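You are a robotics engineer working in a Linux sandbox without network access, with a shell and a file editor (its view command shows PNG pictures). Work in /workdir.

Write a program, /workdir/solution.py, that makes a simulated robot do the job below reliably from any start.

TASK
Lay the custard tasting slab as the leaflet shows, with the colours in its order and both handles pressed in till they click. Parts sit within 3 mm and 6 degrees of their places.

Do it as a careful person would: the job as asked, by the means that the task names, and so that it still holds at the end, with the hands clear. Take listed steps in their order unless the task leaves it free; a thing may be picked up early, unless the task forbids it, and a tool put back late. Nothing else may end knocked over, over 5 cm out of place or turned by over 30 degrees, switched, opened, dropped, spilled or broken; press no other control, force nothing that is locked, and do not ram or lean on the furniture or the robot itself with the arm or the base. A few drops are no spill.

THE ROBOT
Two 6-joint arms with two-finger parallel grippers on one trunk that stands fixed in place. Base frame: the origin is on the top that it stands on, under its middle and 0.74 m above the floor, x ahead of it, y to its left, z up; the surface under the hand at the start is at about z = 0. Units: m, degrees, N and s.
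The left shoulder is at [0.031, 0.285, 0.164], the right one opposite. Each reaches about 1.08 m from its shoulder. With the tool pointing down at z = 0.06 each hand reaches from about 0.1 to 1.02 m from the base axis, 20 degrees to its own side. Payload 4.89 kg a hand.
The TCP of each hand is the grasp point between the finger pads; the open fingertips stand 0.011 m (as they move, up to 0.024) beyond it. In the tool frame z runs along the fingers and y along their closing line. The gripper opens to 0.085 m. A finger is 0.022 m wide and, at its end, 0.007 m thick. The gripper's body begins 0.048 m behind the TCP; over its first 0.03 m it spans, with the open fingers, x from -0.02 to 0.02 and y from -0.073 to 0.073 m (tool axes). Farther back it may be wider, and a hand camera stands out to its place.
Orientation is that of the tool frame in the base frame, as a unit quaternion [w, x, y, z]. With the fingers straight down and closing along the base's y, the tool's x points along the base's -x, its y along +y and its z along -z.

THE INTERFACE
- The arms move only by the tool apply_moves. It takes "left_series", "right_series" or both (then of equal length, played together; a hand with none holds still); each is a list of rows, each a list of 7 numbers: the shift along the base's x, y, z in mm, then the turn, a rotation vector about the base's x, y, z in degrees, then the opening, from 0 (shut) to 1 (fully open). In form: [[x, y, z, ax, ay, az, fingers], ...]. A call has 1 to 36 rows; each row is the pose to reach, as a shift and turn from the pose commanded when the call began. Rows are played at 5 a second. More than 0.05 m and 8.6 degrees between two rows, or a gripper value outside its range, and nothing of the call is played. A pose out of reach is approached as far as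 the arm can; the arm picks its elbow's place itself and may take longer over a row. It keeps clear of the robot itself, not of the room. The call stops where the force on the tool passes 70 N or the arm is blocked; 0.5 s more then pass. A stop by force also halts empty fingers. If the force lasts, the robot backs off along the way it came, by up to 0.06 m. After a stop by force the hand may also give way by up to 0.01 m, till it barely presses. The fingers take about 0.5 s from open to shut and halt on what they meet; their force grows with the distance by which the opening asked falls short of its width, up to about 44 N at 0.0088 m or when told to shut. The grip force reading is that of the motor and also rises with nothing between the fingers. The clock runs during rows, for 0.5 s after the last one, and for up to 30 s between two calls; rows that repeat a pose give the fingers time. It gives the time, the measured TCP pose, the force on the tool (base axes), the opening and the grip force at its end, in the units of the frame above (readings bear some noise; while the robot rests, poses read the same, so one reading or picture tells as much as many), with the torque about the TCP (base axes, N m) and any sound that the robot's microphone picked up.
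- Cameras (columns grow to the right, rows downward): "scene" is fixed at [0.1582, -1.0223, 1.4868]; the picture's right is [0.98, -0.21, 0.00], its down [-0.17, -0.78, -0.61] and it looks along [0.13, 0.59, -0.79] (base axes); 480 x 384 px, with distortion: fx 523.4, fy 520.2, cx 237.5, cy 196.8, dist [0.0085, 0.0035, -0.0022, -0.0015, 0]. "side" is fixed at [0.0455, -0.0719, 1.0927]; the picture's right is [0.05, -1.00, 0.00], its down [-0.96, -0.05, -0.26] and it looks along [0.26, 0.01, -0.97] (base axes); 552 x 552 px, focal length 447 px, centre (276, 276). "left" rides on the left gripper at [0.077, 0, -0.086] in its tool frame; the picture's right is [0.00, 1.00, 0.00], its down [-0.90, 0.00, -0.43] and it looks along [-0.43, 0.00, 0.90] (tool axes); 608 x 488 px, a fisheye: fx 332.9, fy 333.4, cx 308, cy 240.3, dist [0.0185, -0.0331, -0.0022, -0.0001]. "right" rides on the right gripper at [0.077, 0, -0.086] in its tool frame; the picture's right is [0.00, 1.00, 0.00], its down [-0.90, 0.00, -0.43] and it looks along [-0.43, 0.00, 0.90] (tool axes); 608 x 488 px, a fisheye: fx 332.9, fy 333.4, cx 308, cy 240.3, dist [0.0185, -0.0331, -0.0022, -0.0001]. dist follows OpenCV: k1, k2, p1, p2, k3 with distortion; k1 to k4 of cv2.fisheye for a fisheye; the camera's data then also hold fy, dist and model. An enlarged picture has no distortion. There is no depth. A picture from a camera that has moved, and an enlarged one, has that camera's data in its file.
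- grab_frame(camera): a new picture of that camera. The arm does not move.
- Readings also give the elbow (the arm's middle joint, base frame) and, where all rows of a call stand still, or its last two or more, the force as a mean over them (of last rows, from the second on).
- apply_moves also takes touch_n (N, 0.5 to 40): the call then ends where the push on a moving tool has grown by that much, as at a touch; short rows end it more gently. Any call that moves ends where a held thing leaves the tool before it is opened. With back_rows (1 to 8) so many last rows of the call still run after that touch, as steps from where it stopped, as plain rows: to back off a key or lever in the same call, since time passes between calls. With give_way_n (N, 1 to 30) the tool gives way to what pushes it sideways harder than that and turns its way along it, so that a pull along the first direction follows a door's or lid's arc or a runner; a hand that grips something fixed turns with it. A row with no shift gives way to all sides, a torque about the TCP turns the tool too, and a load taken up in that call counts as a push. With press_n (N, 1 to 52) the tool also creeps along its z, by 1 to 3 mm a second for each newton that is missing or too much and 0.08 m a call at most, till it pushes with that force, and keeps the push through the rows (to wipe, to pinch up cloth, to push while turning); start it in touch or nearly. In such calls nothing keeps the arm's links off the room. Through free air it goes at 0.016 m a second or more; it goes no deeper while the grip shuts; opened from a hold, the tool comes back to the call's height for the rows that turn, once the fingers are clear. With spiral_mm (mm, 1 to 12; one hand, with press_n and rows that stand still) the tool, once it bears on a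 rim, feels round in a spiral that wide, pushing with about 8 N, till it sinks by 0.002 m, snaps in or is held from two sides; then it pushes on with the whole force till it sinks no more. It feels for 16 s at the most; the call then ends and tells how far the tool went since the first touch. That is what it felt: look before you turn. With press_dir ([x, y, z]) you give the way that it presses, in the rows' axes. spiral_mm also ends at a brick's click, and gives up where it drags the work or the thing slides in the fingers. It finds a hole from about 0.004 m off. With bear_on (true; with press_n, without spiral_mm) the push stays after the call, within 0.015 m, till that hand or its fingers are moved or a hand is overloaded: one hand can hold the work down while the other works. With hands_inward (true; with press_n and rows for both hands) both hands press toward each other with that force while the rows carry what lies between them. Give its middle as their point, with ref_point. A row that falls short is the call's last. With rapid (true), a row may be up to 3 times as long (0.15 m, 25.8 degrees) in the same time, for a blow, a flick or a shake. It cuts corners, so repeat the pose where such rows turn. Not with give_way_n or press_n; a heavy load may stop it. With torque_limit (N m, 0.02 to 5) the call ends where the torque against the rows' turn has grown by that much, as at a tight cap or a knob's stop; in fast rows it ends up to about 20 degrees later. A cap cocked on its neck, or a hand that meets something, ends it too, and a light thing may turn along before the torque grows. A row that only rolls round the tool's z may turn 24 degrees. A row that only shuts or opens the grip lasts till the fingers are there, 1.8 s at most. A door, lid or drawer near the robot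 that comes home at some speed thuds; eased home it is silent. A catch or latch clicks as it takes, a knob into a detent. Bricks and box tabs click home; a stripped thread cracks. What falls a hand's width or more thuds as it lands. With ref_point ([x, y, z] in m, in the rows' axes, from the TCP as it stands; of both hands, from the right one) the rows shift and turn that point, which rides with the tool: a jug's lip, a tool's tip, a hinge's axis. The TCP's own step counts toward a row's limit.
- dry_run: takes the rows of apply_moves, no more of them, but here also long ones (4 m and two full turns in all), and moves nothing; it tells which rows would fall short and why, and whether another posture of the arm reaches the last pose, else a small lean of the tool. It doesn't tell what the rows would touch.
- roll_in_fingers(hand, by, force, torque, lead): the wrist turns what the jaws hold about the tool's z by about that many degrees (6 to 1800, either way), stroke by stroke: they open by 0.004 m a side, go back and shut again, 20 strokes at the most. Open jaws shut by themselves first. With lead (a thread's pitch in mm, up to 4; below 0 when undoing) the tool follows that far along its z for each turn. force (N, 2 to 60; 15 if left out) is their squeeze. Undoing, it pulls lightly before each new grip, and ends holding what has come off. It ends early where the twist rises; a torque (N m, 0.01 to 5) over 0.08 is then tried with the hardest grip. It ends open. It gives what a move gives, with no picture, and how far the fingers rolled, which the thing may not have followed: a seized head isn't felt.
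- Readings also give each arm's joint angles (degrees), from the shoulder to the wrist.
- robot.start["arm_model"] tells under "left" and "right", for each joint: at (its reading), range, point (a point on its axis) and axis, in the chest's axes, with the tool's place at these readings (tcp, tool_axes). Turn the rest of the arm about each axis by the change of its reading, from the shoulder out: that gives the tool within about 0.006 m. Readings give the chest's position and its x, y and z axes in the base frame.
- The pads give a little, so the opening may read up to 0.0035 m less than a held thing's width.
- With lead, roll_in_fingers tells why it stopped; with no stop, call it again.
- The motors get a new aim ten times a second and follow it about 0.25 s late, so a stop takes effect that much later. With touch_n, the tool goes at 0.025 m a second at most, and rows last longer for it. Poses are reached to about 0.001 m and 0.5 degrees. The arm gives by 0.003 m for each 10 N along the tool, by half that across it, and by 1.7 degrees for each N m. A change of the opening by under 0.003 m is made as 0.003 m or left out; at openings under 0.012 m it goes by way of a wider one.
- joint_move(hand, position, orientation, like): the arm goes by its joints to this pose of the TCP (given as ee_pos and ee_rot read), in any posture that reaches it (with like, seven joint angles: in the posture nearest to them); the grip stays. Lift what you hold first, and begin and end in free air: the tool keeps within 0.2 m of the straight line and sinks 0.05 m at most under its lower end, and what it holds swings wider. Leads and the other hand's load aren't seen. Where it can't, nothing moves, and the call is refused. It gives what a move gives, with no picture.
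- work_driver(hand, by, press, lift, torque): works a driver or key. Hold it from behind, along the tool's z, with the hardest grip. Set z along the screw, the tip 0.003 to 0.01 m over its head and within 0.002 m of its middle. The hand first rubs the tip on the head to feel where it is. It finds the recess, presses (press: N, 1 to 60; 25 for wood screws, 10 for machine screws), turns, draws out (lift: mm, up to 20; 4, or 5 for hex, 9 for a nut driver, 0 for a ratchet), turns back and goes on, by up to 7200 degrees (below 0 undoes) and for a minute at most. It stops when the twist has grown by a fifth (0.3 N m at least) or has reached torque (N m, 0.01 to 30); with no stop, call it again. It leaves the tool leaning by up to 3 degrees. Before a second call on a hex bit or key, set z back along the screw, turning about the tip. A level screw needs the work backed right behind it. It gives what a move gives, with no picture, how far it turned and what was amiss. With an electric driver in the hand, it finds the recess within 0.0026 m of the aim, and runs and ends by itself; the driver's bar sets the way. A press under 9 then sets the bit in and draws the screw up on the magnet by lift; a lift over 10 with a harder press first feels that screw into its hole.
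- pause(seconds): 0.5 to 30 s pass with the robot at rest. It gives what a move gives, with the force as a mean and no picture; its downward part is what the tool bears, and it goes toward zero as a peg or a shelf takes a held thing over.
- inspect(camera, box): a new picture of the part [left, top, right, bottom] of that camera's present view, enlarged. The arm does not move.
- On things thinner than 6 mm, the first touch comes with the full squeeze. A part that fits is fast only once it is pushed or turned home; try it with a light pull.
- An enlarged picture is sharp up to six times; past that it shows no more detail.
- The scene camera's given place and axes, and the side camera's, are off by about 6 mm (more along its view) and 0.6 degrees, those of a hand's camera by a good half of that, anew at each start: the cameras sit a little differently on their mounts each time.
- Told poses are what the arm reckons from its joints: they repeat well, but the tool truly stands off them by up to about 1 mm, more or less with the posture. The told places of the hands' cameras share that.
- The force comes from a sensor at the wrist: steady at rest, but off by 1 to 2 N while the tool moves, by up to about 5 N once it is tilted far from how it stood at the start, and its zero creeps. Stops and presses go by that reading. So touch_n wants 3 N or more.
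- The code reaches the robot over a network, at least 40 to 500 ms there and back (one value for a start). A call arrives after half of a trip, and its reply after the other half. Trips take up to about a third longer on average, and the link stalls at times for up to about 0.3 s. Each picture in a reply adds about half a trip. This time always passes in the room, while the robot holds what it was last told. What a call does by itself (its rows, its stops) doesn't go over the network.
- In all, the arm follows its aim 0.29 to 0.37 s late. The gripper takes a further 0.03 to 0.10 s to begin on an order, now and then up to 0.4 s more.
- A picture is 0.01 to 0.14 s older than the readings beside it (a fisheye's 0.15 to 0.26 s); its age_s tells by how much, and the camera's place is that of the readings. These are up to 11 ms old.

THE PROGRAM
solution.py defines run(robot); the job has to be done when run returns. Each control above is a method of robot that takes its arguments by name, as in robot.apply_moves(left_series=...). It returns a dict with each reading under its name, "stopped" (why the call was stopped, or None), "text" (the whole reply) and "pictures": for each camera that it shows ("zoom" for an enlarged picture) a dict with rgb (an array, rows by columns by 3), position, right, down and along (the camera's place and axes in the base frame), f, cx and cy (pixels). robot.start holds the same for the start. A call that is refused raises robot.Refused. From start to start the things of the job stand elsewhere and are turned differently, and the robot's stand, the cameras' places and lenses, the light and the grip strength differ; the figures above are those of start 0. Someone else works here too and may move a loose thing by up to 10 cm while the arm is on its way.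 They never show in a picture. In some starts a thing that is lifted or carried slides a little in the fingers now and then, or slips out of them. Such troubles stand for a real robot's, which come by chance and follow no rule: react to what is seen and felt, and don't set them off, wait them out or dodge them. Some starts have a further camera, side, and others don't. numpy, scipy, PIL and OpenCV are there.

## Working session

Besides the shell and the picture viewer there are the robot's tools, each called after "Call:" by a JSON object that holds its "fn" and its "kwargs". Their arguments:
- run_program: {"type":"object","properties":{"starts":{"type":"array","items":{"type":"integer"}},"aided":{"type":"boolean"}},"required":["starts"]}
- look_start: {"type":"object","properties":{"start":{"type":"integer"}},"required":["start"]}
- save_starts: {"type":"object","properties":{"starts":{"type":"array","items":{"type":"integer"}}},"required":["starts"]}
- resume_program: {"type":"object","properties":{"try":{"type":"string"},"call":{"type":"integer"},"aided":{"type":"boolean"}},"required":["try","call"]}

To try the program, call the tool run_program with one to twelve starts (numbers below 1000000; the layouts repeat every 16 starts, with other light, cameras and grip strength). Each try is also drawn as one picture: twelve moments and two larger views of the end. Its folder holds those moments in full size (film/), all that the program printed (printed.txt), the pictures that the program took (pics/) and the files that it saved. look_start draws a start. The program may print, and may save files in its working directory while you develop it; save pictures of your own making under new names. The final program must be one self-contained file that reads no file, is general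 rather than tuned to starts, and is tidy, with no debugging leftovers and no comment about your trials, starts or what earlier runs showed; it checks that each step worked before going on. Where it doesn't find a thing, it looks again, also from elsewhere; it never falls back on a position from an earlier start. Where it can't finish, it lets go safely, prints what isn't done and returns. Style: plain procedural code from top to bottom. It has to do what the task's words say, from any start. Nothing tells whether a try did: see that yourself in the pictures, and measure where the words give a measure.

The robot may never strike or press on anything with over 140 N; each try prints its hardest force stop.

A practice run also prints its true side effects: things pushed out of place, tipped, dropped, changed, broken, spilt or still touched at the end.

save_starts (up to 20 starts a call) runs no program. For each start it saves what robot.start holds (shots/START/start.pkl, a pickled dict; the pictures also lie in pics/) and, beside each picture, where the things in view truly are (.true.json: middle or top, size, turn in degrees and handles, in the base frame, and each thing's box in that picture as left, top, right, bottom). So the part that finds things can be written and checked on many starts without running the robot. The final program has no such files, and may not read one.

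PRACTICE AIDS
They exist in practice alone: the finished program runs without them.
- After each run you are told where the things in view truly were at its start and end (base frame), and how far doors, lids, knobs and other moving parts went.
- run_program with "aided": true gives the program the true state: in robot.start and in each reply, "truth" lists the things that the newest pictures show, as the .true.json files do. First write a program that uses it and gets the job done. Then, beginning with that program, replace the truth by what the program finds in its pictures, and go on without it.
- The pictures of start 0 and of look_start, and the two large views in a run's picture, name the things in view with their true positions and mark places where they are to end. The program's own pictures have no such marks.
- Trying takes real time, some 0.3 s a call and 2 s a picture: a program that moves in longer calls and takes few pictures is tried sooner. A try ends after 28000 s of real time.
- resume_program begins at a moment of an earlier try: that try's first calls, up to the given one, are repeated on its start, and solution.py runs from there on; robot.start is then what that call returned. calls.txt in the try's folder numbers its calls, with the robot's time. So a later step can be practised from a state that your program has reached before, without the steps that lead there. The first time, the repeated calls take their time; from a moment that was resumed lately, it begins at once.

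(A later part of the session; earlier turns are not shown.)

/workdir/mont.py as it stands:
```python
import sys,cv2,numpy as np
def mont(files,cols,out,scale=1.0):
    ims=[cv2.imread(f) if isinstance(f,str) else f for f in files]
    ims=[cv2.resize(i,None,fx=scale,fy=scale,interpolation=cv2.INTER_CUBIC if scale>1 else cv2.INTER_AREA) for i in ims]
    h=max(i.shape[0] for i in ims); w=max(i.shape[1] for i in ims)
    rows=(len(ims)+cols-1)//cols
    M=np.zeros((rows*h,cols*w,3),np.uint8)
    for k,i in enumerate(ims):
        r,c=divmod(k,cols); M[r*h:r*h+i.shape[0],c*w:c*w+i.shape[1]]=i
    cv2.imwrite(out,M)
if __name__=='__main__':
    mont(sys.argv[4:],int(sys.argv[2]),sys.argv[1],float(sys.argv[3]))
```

```bash
cd /workdir && ls && ls src && cat src/a_head.py src/b_kin.py
```

```text
base.py
cal.pkl
cal0.py
cal1.py
cal16.npy
cal16_0.0.npy
cal16_0.5.npy
cal2.py
col.pkl
dev.py
ex1.py
ex2.py
ex3.py
ex4.py
ex5.py
meas.py
meas2.py
mont.py
pics
runs
shots
solution.py
src
start0
t1.py
t2.py
t3.py
v
vis0.py
a_head.py
b_kin.py
c_models.py
d_vision.py
t_base.py
t_data.py
t_phys1.py
t_phys2.py
"""Lays the custard tasting slab. Lengths are in metres, angles in degrees, poses are 4 x 4 matrices."""
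import itertools
from types import SimpleNamespace as Record

import cv2
import numpy as np
from scipy.optimize import linear_sum_assignment
from scipy.spatial import ConvexHull, cKDTree
from scipy.spatial.transform import Rotation

MM = 0.001
HANDS = ('left', 'right')
OTHER = {'left': 'right', 'right': 'left'}
SIDE = {'left': 1, 'right': -1}
X, Y, Z = np.eye(3)
rng = np.random.default_rng(0)


# ---------------------------------------------------------------- poses

def pose(position=(0, 0, 0), axes=np.eye(3)):
    T = np.eye(4)
    T[:3, :3], T[:3, 3] = axes, position
    return T


def shift(x=0, y=0, z=0):
    return pose((x, y, z))


def turn(axis, degrees=1):
    return pose(axes=cv2.Rodrigues(np.radians(np.multiply(axis, float(degrees))))[0])


def inverse(T):
    return pose(-T[:3, 3] @ T[:3, :3], T[:3, :3].T)


def apply(T, points):
    return np.asarray(points) @ T[:3, :3].T + T[:3, 3]


def unit(v):
    return v / (np.linalg.norm(v, axis=-1, keepdims=True) + 1e-12)


def cross(a, b):
    return np.array([a[1] * b[2] - a[2] * b[1], a[2] * b[0] - a[0] * b[2], a[0] * b[1] - a[1] * b[0]])


def angle(a, b):
    return np.degrees(np.arccos(np.clip(unit(a) @ unit(b), -1, 1)))


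def difference(A, B):
    """The shift and the rotation vector that take pose A to pose B, in the outer frame."""
    return B[:3, 3] - A[:3, 3], Rotation.from_matrix(B[:3, :3] @ A[:3, :3].T).as_rotvec(degrees=True)


def displaced(T, offset, rotation=(0, 0, 0)):
    return pose(T[:3, 3] + offset, turn(rotation)[:3, :3] @ T[:3, :3])


# ---------------------------------------------------------------- the arms and grippers

UPPER_ARM, FOREARM, WRIST_OFFSET, WRIST, HAND_LENGTH = 0.425, 0.392, 0.134, 0.1, 0.242
JOINT_LOW = np.array([-160, -85, 10, -55, 20, -168])
JOINT_HIGH = np.array([160, 100, 157, 260, 160, 168])
FULL_GAP = 0.085
DOWN = turn(Y, 180)


def shoulder(hand):
    return np.array([0.06, 0.42 * SIDE[hand], 0.164])


def arm_plane(hand, swing):
    """The directions along the arm and along its elbow's axis, for a swing in radians."""
    c, s = np.cos(swing), np.sin(swing)
    return np.array([c, s, 0]), SIDE[hand] * np.array([s, -c, 0])


def forward(hand, joints):
    """The tool's pose, and the points from the shoulder to the wrist's centre."""
    s, q = SIDE[hand], np.radians(joints)
    ahead, across = arm_plane(hand, -s * q[0])
    upper, fore, link = (np.sin(a) * ahead + np.cos(a) * Z for a in (q[1], q[1] + q[2], q[1] + q[2] - q[3] + np.pi / 2))
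    chain = np.cumsum([shoulder(hand), UPPER_ARM * upper, FOREARM * fore, WRIST_OFFSET * across, WRIST * link], axis=0)
    z = np.cos(q[4]) * across + s * np.sin(q[4]) * cross(link, across)
    x = -np.cos(q[5]) * link + s * np.sin(q[5]) * cross(z, link)
    return pose(chain[-1] + HAND_LENGTH * z, np.array([x, cross(z, x), z]).T), chain


def solve(hand, T):
    """The joint angles that reach a pose with the elbow up, or None."""
    s, x, z = SIDE[hand], T[:3, 0], T[:3, 2]
    wrist = T[:3, 3] - HAND_LENGTH * z - shoulder(hand)
    radius = np.hypot(wrist[0], wrist[1])
    if radius <= WRIST_OFFSET:
        return None
    swing = np.arctan2(wrist[1], wrist[0]) + s * np.arcsin(WRIST_OFFSET / radius)
    ahead, across = arm_plane(hand, swing)
    link = s * unit(cross(across, z))
    out, up = (wrist - WRIST * link) @ ahead, (wrist - WRIST * link)[2]
    bend = (out ** 2 + up ** 2 - UPPER_ARM ** 2 - FOREARM ** 2) / (2 * UPPER_ARM * FOREARM)
    if abs(bend) > 1:
        return None
    elbow = np.arccos(bend)
    lift = np.arctan2(out, up) - np.arctan2(FOREARM * np.sin(elbow), UPPER_ARM + FOREARM * bend)
    pitch = lift + elbow + np.pi / 2 - np.arctan2(link @ ahead, link[2]) % (2 * np.pi)
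    roll = np.arctan2(s * cross(link, x) @ z, -link @ x)
    return np.degrees([-s * swing, lift, elbow, pitch, np.arccos(np.clip(z @ across, -1, 1)), roll])


def fingertip(gap):
    """How far the fingertips stand beyond the TCP."""
    return np.sqrt(0.057 ** 2 - (gap / 2 - 0.006) ** 2) - 0.033


def gripper(gap):
    """The hand as rounded boxes in the tool frame: lower corners, upper corners and radii."""
    tip, g = fingertip(gap) / MM, gap / 2 / MM
    finger = [(-11, g, tip - 38, 11, g + 7, tip, 0), (-11, g, tip - 38, 11, g + 15, tip - 6, 0),
              (-14, g, tip - 55, 14, g + 32, tip - 38, 0), (-20, g, -70, 20, min(77, g + 50), tip - 55, 0)]
    mirrored = [(x0, -y1, z0, x1, -y0, z1, r) for x0, y0, z0, x1, y1, z1, r in finger]
    body = [(-20, -70, -90, 20, 70, -48, 0), (-55, -28, -125, 99, 28, -78, 0), (0, 0, -242, 0, 0, -120, 45),
            (0, 0, -242, 0, 0, -242, 68)]
    boxes = np.array(finger + mirrored + body) * MM
    return boxes[:, :3], boxes[:, 3:6], boxes[:, 6]


def distance_to_hand(points, T, gap):
    low, high, radii = gripper(gap)
    local = apply(inverse(T), points)[:, None]
    outside = np.maximum(low - local, local - high)
    return (np.linalg.norm(np.maximum(outside, 0), axis=2) + np.minimum(outside.max(2), 0) - radii).min(1)
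```

```bash
cd /workdir && cat src/c_models.py src/d_vision.py
```

```text
# ---------------------------------------------------------------- the shapes of the things, drawn in millimetres
# A part's frame has the axes that the slab has once the part is in place: x to the right, y to the back, z up.

def lathe(*profile, at=(0, 0), sides=32):
    a = np.arange(sides) * 2 * np.pi / sides
    return np.vstack([np.c_[at[0] + r * np.cos(a), at[1] + r * np.sin(a), np.full(sides, z)] for r, z in profile])


def block(xs, ys, zs):
    return np.array(list(itertools.product(xs, ys, zs)), float)


def span(middle, size):
    return middle - size / 2, middle + size / 2


def shape(name, solids, marks=()):
    """A union of convex solids, each with its colour, and marks: outlines that show but hide nothing."""
    pieces = [(vertices * MM, colour) for vertices, colour in [*solids, *marks]]
    planes, skin = [], []
    for vertices, _ in pieces[:len(solids)]:
        hull = ConvexHull(vertices)
        planes.append(hull.equations[np.unique(hull.equations.round(5), axis=0, return_index=True)[1]])
        faces = vertices[hull.simplices]
        areas = np.linalg.norm(np.cross(faces[:, 1] - faces[:, 0], faces[:, 2] - faces[:, 0]), axis=1)
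        chosen = rng.choice(len(faces), int(min(hull.area / MM ** 2, 30000)), p=areas / areas.sum())
        points = np.vstack([vertices, np.einsum('nk,nkd->nd', rng.dirichlet([0.5] * 3, len(chosen)), faces[chosen])])
        skin.append(points[np.unique(np.round(points / (3 * MM)), axis=0, return_index=True)[1]])
    corners = np.vstack([vertices for vertices, _ in pieces])
    middle = (corners.min(0) + corners.max(0)) / 2
    return Record(name=name, pieces=pieces, planes=np.vstack(planes), firsts=np.cumsum([0] + [len(p) for p in planes[:-1]]),
                  skins=skin, skin=np.vstack(skin), corners=corners, middle=middle,
                  radius=np.linalg.norm(corners - middle, axis=1).max())


def handle_shape():
    circle = lathe((4.7, 0), sides=12)
    rings = [np.c_[circle[:, 0], 29 + (11 + circle[:, 1]) * np.sin(a), -11 + (11 + circle[:, 1]) * np.cos(a)]
             for a in np.linspace(0, np.pi / 2, 5)]
    half = [np.vstack(pair) for pair in zip(rings, rings[1:])]
    half += [lathe(*profile, at=(0, 40), sides=12) for profile in
             (((4.7, -11), (4.7, -31)), ((6.6, -31), (6.6, -34)), ((2.8, -34), (2.8, -44), (1.5, -47)))]
    flip = np.array([1, -1, 1])
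    return shape('handle', [(v, 'gold') for v in [np.vstack([rings[0], rings[0] * flip]), *half, *(v * flip for v in half)]])


def spoon_shape():
    bowl = lathe((1, -2), (0.85, 0.5), (0.55, 2.2), (0.1, 3), sides=20)[:, [0, 2, 1]] * (10.5, 1, 15) + (0, 0, 41)
    return shape('spoon', [(lathe((3.4, -54.5), (4.4, -53.5), (4.4, 6), (3.4, 7), sides=16), 'brown'),
                           (lathe((1.6, 7), (1.6, 28), sides=8), 'steel'), (bowl, 'steel')])


SLAB_TOP, BOARD_TOP = 22, 9
POT_XS, POT_Y, SLOT_Y, BACK_Y = (-105, -35, 35, 105), -4, -64, 58
SPOON_XS, HANDLE_XS = (-115, -58, 58, 115), (-162, 162)
FLAVOURS = ('yellow', 'brown', 'pink', 'green')

SLAB = shape('slab', [(block(span(0, 356), span(0, 170), (-SLAB_TOP, 0)), 'marble')], [
    *((lathe((28, 0), at=(x, POT_Y)), 'dark') for x in POT_XS),
    *((block(span(x, 48.5), span(SLOT_Y, 7), [0]), 'dark') for x in POT_XS),
    *((lathe((6.5, 0), at=(x, BACK_Y)), 'dark') for x in SPOON_XS), (lathe((18.25, 0), at=(0, BACK_Y)), 'dark'),
    *((lathe((5, 0), at=(x, y)), 'dark') for x in HANDLE_XS for y in (-40, 40))])
HANDLE, SPOON = handle_shape(), spoon_shape()
POTS = {c: shape(c + ' pot', [(lathe((25.5, 0), (27.8, 36)), c)], [(lathe((24.5, 36.1)), 'custard')]) for c in FLAVOURS}
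TAGS = {c: shape(c + ' tag', [(block(span(0, 44), span(0, 3), (0, 36)), c)]) for c in FLAVOURS}
LID = shape('lid', [(lathe((8, 19), (8, 28.5), (6.3, 30)), 'gold'), (lathe((4.5, 12), (4.5, 19), sides=16), 'gold'),
                    (lathe((23, 0), (28, 6), (28, 8), (15, 12)), 'glass')])
SHAKER = shape('shaker', [(lathe((16.5, 0), (16.5, 46)), 'blue'), (lathe((16.5, 46), (16.5, 54), (13, 58), (8, 59)), 'steel')])

PLANK = (block(span(0, 235), span(0, 320), (0, BOARD_TOP)), 'wood')
HOLDERS = list(itertools.product((40, 90), (-140, -60)))
BOARDS = {'left': shape('board', [PLANK]), 'right': shape('board', [
    PLANK, *((lathe((8.3, BOARD_TOP), (8.3, 21), at=at, sides=12), 'wood') for at in HOLDERS),
    *((block(span(x, 36), span(y + side, 5), (BOARD_TOP, 17)), 'wood')
      for x in (-89.5, -24.5) for y in (-135, -75) for side in (-4.5, 4.5)),
    *((block(span(x + side, 5), span(y, 8), (BOARD_TOP, 26)), 'wood')
      for x in (-79.5, -26.5, 26.5, 79.5) for y in (42.5, 101) for side in (-7, 7))],
    [(lathe((3.2, 21.1), at=at, sides=12), 'dark') for at in HOLDERS])}
SHEET = shift(z=5.5) @ turn(X, 60)
LEAFLET = shape('leaflet', [(apply(SHEET, block(span(0, 422), (0, 301), (-2, 0))), 'paper')])


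# ---------------------------------------------------------------- fitting shapes to pictures

def make_view(hand, picture, hands):
    """An enlarged picture with its camera; hands holds each hand's pose and opening as it was taken."""
    told = pose(picture['position'], np.array([picture['right'], picture['down'], picture['along']]).T)
    light = cv2.GaussianBlur((picture['rgb'].astype(np.float32) / 255) ** 2.2, (0, 0), 0.7)
    return Record(hand=hand, told=told, pose=told @ state.mount[hand], f=picture['f'], light=light, hands=hands, maps={},
                  centre=np.array([picture['cx'], picture['cy']]) - 0.5)


def project(view, points):
    local = (points - view.pose[:3, 3]) @ view.pose[:3, :3]
    return local[..., :2] / np.maximum(local[..., 2:], 0.01) * view.f + view.centre


def sample(image, pixels):
    """The image at rows of pixels; not a number outside it."""
    return cv2.remap(image, np.float32(pixels), None, cv2.INTER_LINEAR, borderValue=(np.nan,) * 4)


def crossings(points, eye, planes, firsts):
    """Where the lines from the points (0) to the eye (1) enter and leave each convex solid."""
    depth = points @ planes[:, :3].T + planes[:, 3]
    rate = depth - (planes[:, :3] @ eye + planes[:, 3]) + 1e-12
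    at = depth / rate
    return (np.maximum.reduceat(np.where(rate > 0, at, -9), firsts, axis=1),
            np.minimum.reduceat(np.where(rate < 0, at, 9), firsts, axis=1))


def hidden(view, points, thing):
    """Which points the hands and the other things hide."""
    eye, result = view.pose[:3, 3], np.zeros(len(points), bool)
    for T, gap in view.hands:
        low, high, _ = gripper(gap)
        a, b = apply(inverse(T), points)[:, None], apply(inverse(T), eye)
        near, far = (low - MM / 2 - a) / (b - a), (high + MM / 2 - a) / (b - a)
        enter, leave = np.minimum(near, far).max(2), np.maximum(near, far).min(2)
        result |= ((leave > np.maximum(enter, 0)) & (enter < 0.8)).any(1)
    rays = unit(points - eye)
    for other in state.things:
        if other is not thing and other.pose is not None:
            near = np.linalg.norm(np.cross(apply(other.pose, other.shape.middle) - eye, rays), axis=1) < other.shape.radius
            if near.any():
                back = inverse(other.pose)
                enter, leave = crossings(apply(back, points[near]), apply(back, eye), other.shape.planes, other.shape.firsts)
                result[near] |= (leave > np.maximum(enter, 0.008)).any(1)
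    return result


def outline(view, thing, T):
    """Points along the thing's visible outlines, with their outward normals in the picture and their colours."""
    form, eye = thing.shape, view.pose[:3, 3]
    scale = np.linalg.norm(apply(T, form.middle) - eye) / view.f
    spacing = max(4, (form.radius / 30) / scale)
    points, normals, owners = [], [], []
    for index, (vertices, _) in enumerate(form.pieces):
        world = apply(T, vertices)
        pixels = project(view, world)
        loop = cv2.convexHull(np.float32(pixels), returnPoints=False)[:, 0]
        loop = np.append(loop, loop[0])
        sides = np.diff(pixels[loop], axis=0)
        run = np.append(0, np.cumsum(np.hypot(*sides.T) + 1e-9))
        at = np.arange(min(spacing, run[-1]) / 2, run[-1], spacing)[:400]
        side = np.searchsorted(run, at) - 1
        share = ((at - run[side]) / (run[side + 1] - run[side]))[:, None]
        points.append(world[loop[side]] * (1 - share) + world[loop[side + 1]] * share)
        normals.append(unit(sides[side, ::-1] * (1, -1)))
        owners.append(np.full(len(at), index))
    points, normals, owners = np.vstack(points), np.vstack(normals), np.concatenate(owners)
    colours = np.array([colour for _, colour in form.pieces])
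    solids = colours[:len(form.firsts)]
    beside = points + 0.3 * MM * normals @ view.pose[:3, :2].T
    enter, leave = crossings(apply(inverse(T), beside), apply(inverse(T), eye), form.planes, form.firsts)
    covered = (leave > enter) & ((colours[owners, None] == solids) | ((leave > 0.008) & (solids != 'glass')))
    shown = ~covered.any(1)
    shown[shown] = ~hidden(view, points[shown], thing)
    return points[shown], normals[shown], colours[owners[shown]]


def match_edges(view, thing, T, reach):
    """For each outline point: the point, the way across its edge, how far that way the picture has an edge, and its contrast."""
    points, normals, colours = outline(view, thing, T)
    if len(points) == 0:
        return np.zeros((0, 8))
    pixels = project(view, points)
    scale = np.median((points - view.pose[:3, 3]) @ view.pose[:3, 2]) / view.f
    width = max(1.0, 0.25 * MM / scale)
    limit = max(reach / scale, 2.5 * width)
    steps = np.arange(-int(2 * limit / width) - 6, int(2 * limit / width) + 7) * width / 2
    lines = pixels[:, None] + steps[:, None] * normals[:, None]
    along = normals[:, None, ::-1] * (1, -1) * 1.5 * width
    light = sum(sample(view.light, lines + k * along) for k in (-1, 0, 1)) / 3
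    inside = np.isfinite(light).all((1, 2))
    light = np.nan_to_num(light)
    level = cv2.blur(light, (13, 1)) + 0.01
    change = (light[:, 8:-4] - light[:, 4:-8]) / level[:, 6:-6]
    shade = change.mean(2)
    contrast = np.sqrt(shade ** 2 + 3 * ((change - shade[..., None]) ** 2).sum(2))
    rise = np.linalg.norm(light[:, 8:-4] - light[:, 4:-8], axis=2)
    score = contrast / (contrast + 0.3)
    score[colours == 'dark'] *= shade[colours == 'dark'] > 0
    for colour in set(colours) & set(state.tints):
        belongs = np.nan_to_num(sample(colour_map(view, colour), lines[colours == colour]))
        belongs = cv2.blur(belongs, (5, 1))
        score[colours == colour] *= 0.4 + np.clip(belongs[:, 2:-10] - belongs[:, 10:-2], -0.2, 0.6)
    steps = steps[6:-6]
    peak = np.zeros_like(score, bool)
    peak[:, 1:-1] = (rise[:, 1:-1] >= rise[:, :-2]) & (rise[:, 1:-1] > rise[:, 2:])
    best = np.argmax(score * peak * np.exp(-0.7 * (steps / limit) ** 2), axis=1).clip(1, len(steps) - 2)
    row = np.arange(len(best))
    before, top, after = (rise[row, best + k] for k in (-1, 0, 1))
    offset = steps[best] + width / 4 * np.clip((before - after) / (before - 2 * top + after - 1e-9), -1, 1)
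    across = np.c_[normals, -(normals * (pixels - view.centre)).sum(1) / view.f] @ view.pose[:3, :3].T
    depth = (points - view.pose[:3, 3]) @ view.pose[:3, 2]
    return np.c_[points, across, offset * depth / view.f, (contrast * peak * (score > 0))[row, best]][inside]


def robust_step(rows, offsets, contrast, reach, stiffness, pull):
    """The change of the unknowns that best explains the edges' offsets, against a spring toward pull."""
    step, trust = np.zeros(rows.shape[1]), np.clip(contrast / 0.15, 0, 1) ** 2
    for spread in reach * np.array([0.8, 0.5, 0.35, 0.25]):
        weights = trust / (1 + ((offsets - rows @ step) / max(spread, 0.4 * MM)) ** 2) ** 2 / (0.8 * MM) ** 2
        step = np.linalg.solve((rows.T * weights) @ rows + stiffness, (rows.T * weights) @ offsets + stiffness @ pull)
    return step


def springs(millimetres, degrees, axes=np.eye(3)):
    """The stiffness of a belief in a pose that is unsure by so much along and about the axes."""
    both = np.kron(np.eye(2), axes)
    return both @ np.diag(np.r_[np.ones(3) * millimetres * MM, np.ones(3) * np.radians(degrees)] ** -2.0) @ both.T


def fit(thing, views, guess, stiffness, reaches=(3, 2, 1.3, 1), pivot=None):
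    """The pose near the guess at which the thing's outlines lie on the pictures' edges, and the share of them that do."""
    T, pivot = guess, shift(*(thing.shape.middle if pivot is None else pivot))
    for reach in np.array(reaches) * MM:
        edges = np.vstack([match_edges(view, thing, T, reach) for view in views])
        if len(edges) < 12:
            return guess, 0.0
        rows = np.c_[edges[:, 3:6], np.cross(edges[:, :3] - (T @ pivot)[:3, 3], edges[:, 3:6])]
        offset, rotation = difference(T @ pivot, guess @ pivot)
        step = robust_step(rows, edges[:, 6], edges[:, 7], reach, stiffness, np.r_[offset, np.radians(rotation)])
        T = displaced(T @ pivot, step[:3], np.degrees(step[3:])) @ inverse(pivot)
    return T, float(np.mean((np.abs(edges[:, 6] - rows @ step) < 0.6 * MM) * np.clip(edges[:, 7] / 0.15, 0, 1)))


def calibrate(hand, views, slab):
    """Fits the camera's place on the hand and the slab's pose together."""
    stiffness = np.zeros((12, 12))
    stiffness[:6, :6], stiffness[6:, 6:] = springs((50, 50, 0.5), (0.1, 0.1, 20)), springs(5, 0.6)
    for reach in np.array([8, 5, 3, 2, 1.3, 1]) * MM:
        rows, found = [], []
        for view in views:
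            edges = match_edges(view, slab, slab.pose, reach)
            points, across, axes = edges[:, :3], edges[:, 3:6], view.pose[:3, :3]
            rows.append(np.c_[across, np.cross(points - slab.pose[:3, 3], across),
                              -across @ axes, -np.cross(points - view.pose[:3, 3], across) @ axes])
            found.append(edges)
        edges = np.vstack(found)
        offset, rotation = difference(state.mount[hand], np.eye(4))
        pull = np.r_[0, 0, SLAB_TOP * MM - slab.pose[2, 3], cross(slab.pose[:3, 2], Z), offset, np.radians(rotation)]
        step = robust_step(np.vstack(rows), edges[:, 6], edges[:, 7], reach, stiffness, pull)
        slab.pose = displaced(slab.pose, step[:3], np.degrees(step[3:6]))
        state.mount[hand] = state.mount[hand] @ displaced(np.eye(4), step[6:9], np.degrees(step[9:]))
        for view in views:
            view.pose = view.told @ state.mount[hand]
    return float(np.mean(np.abs(edges[:, 6]) < 0.6 * MM))
```

```bash
cd /workdir && cat dev.py t3.py src/t_base.py src/t_data.py
```

```text
import pickle,json,glob,sys,time,re
for _f in ('a_head','b_kin','c_models','d_vision','e_search'):
    try: _s=open(f'/workdir/src/{_f}.py').read()
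    except FileNotFoundError: continue
    exec(compile(_s,_f,'exec'))
from mont import mont
np.set_printoptions(suppress=True,linewidth=160)
state=Record(mount={h:np.eye(4) for h in HANDS},things=[],tints={},white={})
STARTS=[33,18,19,20,21,22,23,25,26,27,30,31]
def truth(s):
    out=[]
    for f in sorted(glob.glob(f'/workdir/shots/{s%16}/pics/*.true.json')):
        for t in json.load(open(f))['things']:
            if not any(t['name']==o['name'] and t['centre']==o['centre'] for o in out): out.append(t)
    return out
def loadviews(s):
    V=[]
    for p in pickle.load(open(f'/workdir/runs/011_start{s}/data.pkl','rb'))['views']:
        p['rgb']=cv2.imdecode(p['rgb'],1); v=make_view(p['hand'],p,[(p['tools'][h],p['gaps'][h]) for h in HANDS]); v.tag=p['tag']; v.rgb=p['rgb']; V.append(v)
    return V
def draw(view,things,box=None,scale=1,poses=None):
    im=view.rgb[:,:,::-1]; o=np.zeros(2)
    if box is not None:
        c=project(view,np.array(box[0])); r=box[1]*view.f/((np.array(box[0])-view.pose[:3,3])@view.pose[:3,2]); scale=box[2]/2/r; o=c-r
    n=box[2] if box is not None else int(608*scale)
    im=cv2.warpAffine(im,np.array([[scale,0,-o[0]*scale],[0,scale,-o[1]*scale]]),(n,n),flags=cv2.INTER_CUBIC)
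    for t in things:
        if t.pose is None: continue
        P=outline(view,t,t.pose)[0]
        for u in (project(view,P)-o)*scale:
            if 0<=u[0]<n-1 and 0<=u[1]<n-1: im[int(u[1]+.5),int(u[0]+.5)]=(255,0,255) if 'pink' not in t.shape.name else (255,255,0)
            if 0<=u[0]<n-2 and 0<=u[1]<n-1 and scale>1.5: im[int(u[1]+.5),int(u[0]+.5)+1]=(255,0,255) if 'pink' not in t.shape.name else (255,255,0)
    return im
def ortho(v,T,w,h,res):
    a,b=np.meshgrid((np.arange(w)-(w-1)/2)*res,(np.arange(h)-(h-1)/2)*res)
    m=project(v,apply(T,np.dstack([a,-b,0*a]))).astype(np.float32)
    return cv2.remap(v.rgb,m,None,cv2.INTER_CUBIC)[:,:,::-1].copy()
from dev import *
cal=pickle.load(open('cal.pkl','rb'))
def guess(t,slab,st):
    C=slab@inverse(shift(*st['centre'][:2],.022)@turn(Z,st['yaw'])); n=t['name']; T=C@shift(*t['centre'])@turn(Z,t['yaw'])
    if 'pot' in n: return POTS[n.split()[0]],T@shift(z=-.018)
    if 'tag' in n: return TAGS[n.split()[0]],T@shift(z=-.018)
    if 'lid' in n and t['tilt']<3: return LID,T@shift(z=-.015)
    if 'spoon' in n: return SPOON,T@turn(X,-90)
    return None,None
if __name__=='__main__':
  D={}
  for s in STARTS:
    state.mount={h:cal[s,h][0] for h in HANDS}; V=loadviews(s); TR=truth(s); st=[t for t in TR if 'slab' in t['name']][0]; state.things=[]
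    for t in TR:
        h='left' if t['centre'][1]>0 else 'right'; f,T=guess(t,cal[s,h][1],st)
        if f is not None: state.things.append(Record(shape=f,pose=T,hand=h,T0=T))
    for t in state.things:
        t.pose,q=fit(t,[v for v in V if v.hand==t.hand and v.tag in('board','wide')],t.pose,springs(3,3)); t.q=q
    for h in HANDS:
        d=D[s,h]={}; W=[v for v in V if v.hand==h]
        def add(c,P,tags=('board','wide')):
            for v in W:
                if v.tag in tags:
                    L=sample(v.light,project(v,P)[None])[0]; d.setdefault(c,[]).append(L[np.isfinite(L).all(1)&~hidden(v,P+[0,0,.0005],cur)])
        cur=None; S=cal[s,h][1]
        add('marble',apply(S,np.c_[rng.uniform(-.15,.15,200),rng.choice([-.075,-.045,.035,.078],200),np.zeros(200)]),('slab',))
        add('dark',apply(S,np.c_[rng.choice(POT_XS,100)*MM+rng.uniform(-.012,.012,100),rng.uniform(-.015,.01,100),np.zeros(100)]),('slab',))
        add('table',np.c_[rng.uniform(.12,.23,200),rng.uniform(-.08,.15,200),np.zeros(200)],('slab',))
        add('table2',np.c_[rng.uniform(.3,.55,200),rng.uniform(*((.56,.62) if h=='left' else (-.52,-.49)),200),np.zeros(200)])
        own=[t for t in state.things if t.hand==h]; c=np.mean([t.pose[:3,3] for t in own],0)
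        add('wood',np.c_[c[0]+rng.uniform(-.02,.1,200),c[1]+rng.uniform(-.07,.05,200),np.full(200,.009)])
        if h=='left': add('paper',apply(shift(.56,.03,.04)@turn(Z,-90)@turn(X,60),np.c_[rng.uniform(-.12,.12,300),rng.uniform(0,.15,300),np.zeros(300)]),('leaflet',))
        for t in own:
            cur=t; n=t.shape.name; a=rng.uniform(0,6.3,60); r=np.sqrt(rng.uniform(0,1,60)); u=rng.uniform(-1,1,60); disc=lambda r,z:apply(t.pose,np.c_[r*np.cos(a),r*np.sin(a),z+0*a]*MM)
            if 'pot' in n: add('custard',disc(19*r,29)); add(n.split()[0]+'_rim',disc(26.2,36))
            if 'tag' in n: add(n.split()[0]+'_tag',apply(t.pose,np.c_[19*u,0*u,12+22*r*r]*MM))
            if 'lid' in n: add('gold_knob',disc(6*r,25)); add('glass',disc(21+3*r,8))
            if 'spoon' in n: add('brown_spoon',disc(2.5*r,-24+27*u)); add('steel',apply(t.pose,np.c_[8*r*np.cos(a),0*a,41+12*r*np.sin(a)]*MM))
        for c in d: d[c]=np.vstack(d[c])
    print(s,[(t.shape.name[:2]+t.shape.name[-3:],round(t.q,2),round(np.linalg.norm(difference(t.pose@shift(*t.shape.middle),t.T0@shift(*t.shape.middle))[0])*1e3,1)) for t in state.things]) if s in (33,27) else 0
  pickle.dump(D,open('col.pkl','wb'))
  def feat(L): L=np.log(L+.003); return np.c_[L[:,0]-L[:,1],L[:,2]-L[:,1],L[:,1]]
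  for k,d in D.items(): print(k,np.median(d['marble'],0).round(2),(np.median(feat(d['table']),0)-np.median(feat(d['marble']),0)).round(2),(np.median(feat(d['wood']),0)-np.median(feat(d['marble']),0)).round(2))
  for c in sorted(set(sum([list(d) for d in D.values()],[]))):
    o=[]
    for ref in ('marble','table','wood'):
        M=np.array([np.median(feat(d[c]),0)-np.median(feat(d[ref]),0) for d in D.values() if c in d and len(d[c])]); o+=[M.mean(0).round(2),M.std(0).round(2)] if ref=='marble' else [M.std(0).round(2)]
    print('%-12s'%c,*o,'within',np.mean([1.48*np.median(abs(feat(d[c])-np.median(feat(d[c]),0)),0) for d in D.values() if c in d and len(d[c])],0).round(2))
S={}
def tool(h):
    r=S['r']; return pose(r[h+'_ee_pos'],Rotation.from_quat(r[h+'_ee_rot'],scalar_first=True).as_matrix())
def joints(h): return np.delete(S['r'][h+'_joint angles'],2)
def show(r,h):
    for l in r['text'].split('\n'):
        if not l.startswith(('left_','right_','chest','t:','truth','left joints','right joints','stopped in')) and len(l)<300: print('   |',l)
def play(h,poses,**kw):
    while poses:
        T0=tool(h); rows=[]
        for T in poses[:36]:
            d,r=difference(T0,T)
            if rows and np.linalg.norm(r)>150: break
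            rows.append([*map(float,d*1000),*map(float,r),S[h]/FULL_GAP])
        poses=poses[len(rows):]
        S['r']=r=S['robot'].apply_moves(**{h+'_series':rows},**kw); show(r,h)
        if r['stopped']: print('stopped',r['stopped']); break
    return r
def line(h,T,step=.03,**kw):
    T0=tool(h); d,r=difference(T0,T); n=int(max(np.linalg.norm(d)/step,np.linalg.norm(r)/7))+1
    return play(h,[displaced(T0,d*k/n,r*k/n) for k in range(1,n+1)],**kw)
def travel(h,T,zmin=.16):
    T0=tool(h); q0,q1=joints(h),solve(h,T); n=int(max(np.abs(q1-q0).sum()/8,np.linalg.norm(T0[:3,3]-T[:3,3])/.025)*1.3)+4
    P=[]
    for t in (1-np.cos(np.arange(1,n+1)/n*np.pi))/2:
        A=forward(h,q0+(q1-q0)*t)[0]; A[:3,3]=T0[:3,3]*(1-t)+T[:3,3]*t
        A[2,3]+=max(0,zmin-A[2,3])*min(1,3*t,3-3*t); P.append(A)
    P[-1]=T
    play(h,P+[T,T]); d,r=difference(tool(h),T); print('travel',h,q1.round(),(d*1000).round(1),r.round(1))
def grip(h,gap):
    S[h]=gap; S['r']=r=S['robot'].apply_moves(**{h+'_series':[[0,0,0,0,0,0,gap/FULL_GAP]]}); show(r,h)
    print('grip',h,gap,r[h+'_grip_width'],r[h+'_finger_force'],r[h+'_contact_force'],r['t'])
def gp(tip,approach,closing,w):
    a,c=unit(np.array(approach,float)),unit(np.array(closing,float)); return pose(np.array(tip)-a*fingertip(w),np.array([cross(c,a),c,a]).T)
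def snap(h,box=(158,90,458,390)): return S['robot'].inspect(camera=h,box=list(box))['pictures']['zoom']
def rep(h,name,G=None):
    r=S['r']; print(name,r['t'],r[h+'_ee_pos'],r[h+'_contact_force'],r[h+'_ft_torque'],r[h+'_grip_width'],'' if G is None else ((tool(h)@inverse(G))[:3,3]*1000).round(1))
def place(h,G,D,gap):
    travel(h,shift(z=.05)@D@G); snap(h)
    line(h,shift(z=.004)@D@G); rep(h,'above',G)
    line(h,shift(z=-.025)@D@G,step=.003,touch_n=4); rep(h,'touch',G)
    S['r']=S['robot'].pause(seconds=.5); rep(h,'rest',G)
    grip(h,gap); rep(h,'open',G); line(h,tool(h)@shift(z=-.08)); snap(h)
def pick(h,G,P,gap):
    S[h]=gap; travel(h,P@G@shift(z=-.07)); snap(h); line(h,P@G,touch_n=8); rep(h,'at',G); grip(h,0); line(h,shift(z=.06)@tool(h)); rep(h,'lifted',G); snap(h)
import pickle
CAMERA=pose((0.077,0,-0.086),np.array([[0,1,0],[-.9024,0,-.4308],[-.4308,0,.9024]]).T)
def aim(h,target,dist,tilt,az,head=None):
    best=None
    for spin in range(0,360,30):
        C=pose(target)@turn(Z,az)@turn(Y,tilt)@shift(z=dist)@turn(Z,spin)@turn(X,180)@turn(X,-10)
        T=C@inverse(CAMERA); q=solve(h,T)
        if q is None or (q<JOINT_LOW).any() or (q>JOINT_HIGH).any(): continue
        W=forward(h,q)[1][-1]-shoulder(h)
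        c=(np.abs(q-joints(h)).max() if head is None else 2*angle(T[:3,1],turn(Z,head)[:3,1]))+2*angle(T[:3,2],-Z)+3000*max(0,.27-np.hypot(*W[:2]))
        if best is None or c<best[0]: best=c,T
    return best[1]
def look(h,target,rad):
    P=S['robot'].start['pictures'][h]; q=apply(inverse(tool(h)@CAMERA),target); r=np.hypot(*q[:2]); t=np.arctan2(r,q[2])
    c=np.array([P['cx'],P['cy']])+P['f']*t*q[:2]/(r+1e-9); half=P['f']*np.arctan(rad/np.linalg.norm(q))
    b=np.clip([c[0]-half,c[1]-half,c[0]+half,c[1]+half],0,[608,488,608,488]).astype(int)
    p=S['robot'].inspect(camera=h,box=[int(x) for x in b])['pictures']['zoom']
    p=dict(p); p['hand']=h; p['tools']={k:tool(k) for k in HANDS}; p['joints']={k:joints(k) for k in HANDS}; p['gaps']={k:S['r'][k+'_grip_width'] for k in HANDS}; p['box']=b; return p
def run(robot):
    S.update(robot=robot,r=robot.start,left=FULL_GAP,right=FULL_GAP); out=[]
    def see(h,tag,target,dist,tilt,az,rad,head=None):
        travel(h,aim(h,np.array(target),dist,tilt,az,head),0); p=look(h,np.array(target),rad); p['tag']=tag; p['rgb']=cv2.imencode('.png',p['rgb'])[1]; out.append(p)
    travel('left',shift(.38,.5,.3)@DOWN)
    for h,c in (('right',(.34,-.31,.02)),('left',(.38,.40,.02))):
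        see(h,'slab',(.37,.03,.02),.42,0,0,.24,0)
        for tilt,az,hd in ((25,90*SIDE[h],90),(30,180,0),(20,-60*SIDE[h],-90)): see(h,'slab',(.37,.03,.02),.30,tilt,az,.17,hd)
        if h=='left':
            see(h,'leaflet',(.6,.03,.12),.38,45,180,.22,0)
        see(h,'wide',c,.42,0,0,.26,0)
        for az in (0,-120*SIDE[h],100*SIDE[h]): see(h,'board',c,.36,24,az,.18)
        if h=='right': travel(h,shift(.38,-.5,.3)@DOWN)
    res=[]
    if abs(robot.start['left_ee_pos'][0]-.6155)<.002 or True:
        travel('right',shift(.4,-.4,.15)@DOWN)
        rg=np.random.default_rng(int(robot.start['left_ee_pos'][0]*1e4))
        for k in range(16):
            while True:
                T=pose(rg.uniform([.12,-.55,.02],[.3,-.2,.12]))@turn(unit(np.r_[rg.normal(size=2),0]),rg.uniform(0,35))@turn(Z,rg.uniform(-170,170))@DOWN
                q=solve('right',T)
                if q is not None and 140<q[2]<163 and abs(q[5])<160 and q[1]>-70 and abs(q[0])<80: break
            T0=tool('right'); q0=joints('right'); rows=[]
            for f in (.25,.5,.75,1):
                d,r=difference(T0,forward('right',q0+(q-q0)*f)[0]); rows.append([*map(float,d*1000),*map(float,r),.3])
            try: res.append((q,robot.dry_run(right_series=rows)['text']))
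            except robot.Refused as e: pass
    pickle.dump(dict(views=out,probes=res),open('data.pkl','wb'))
```

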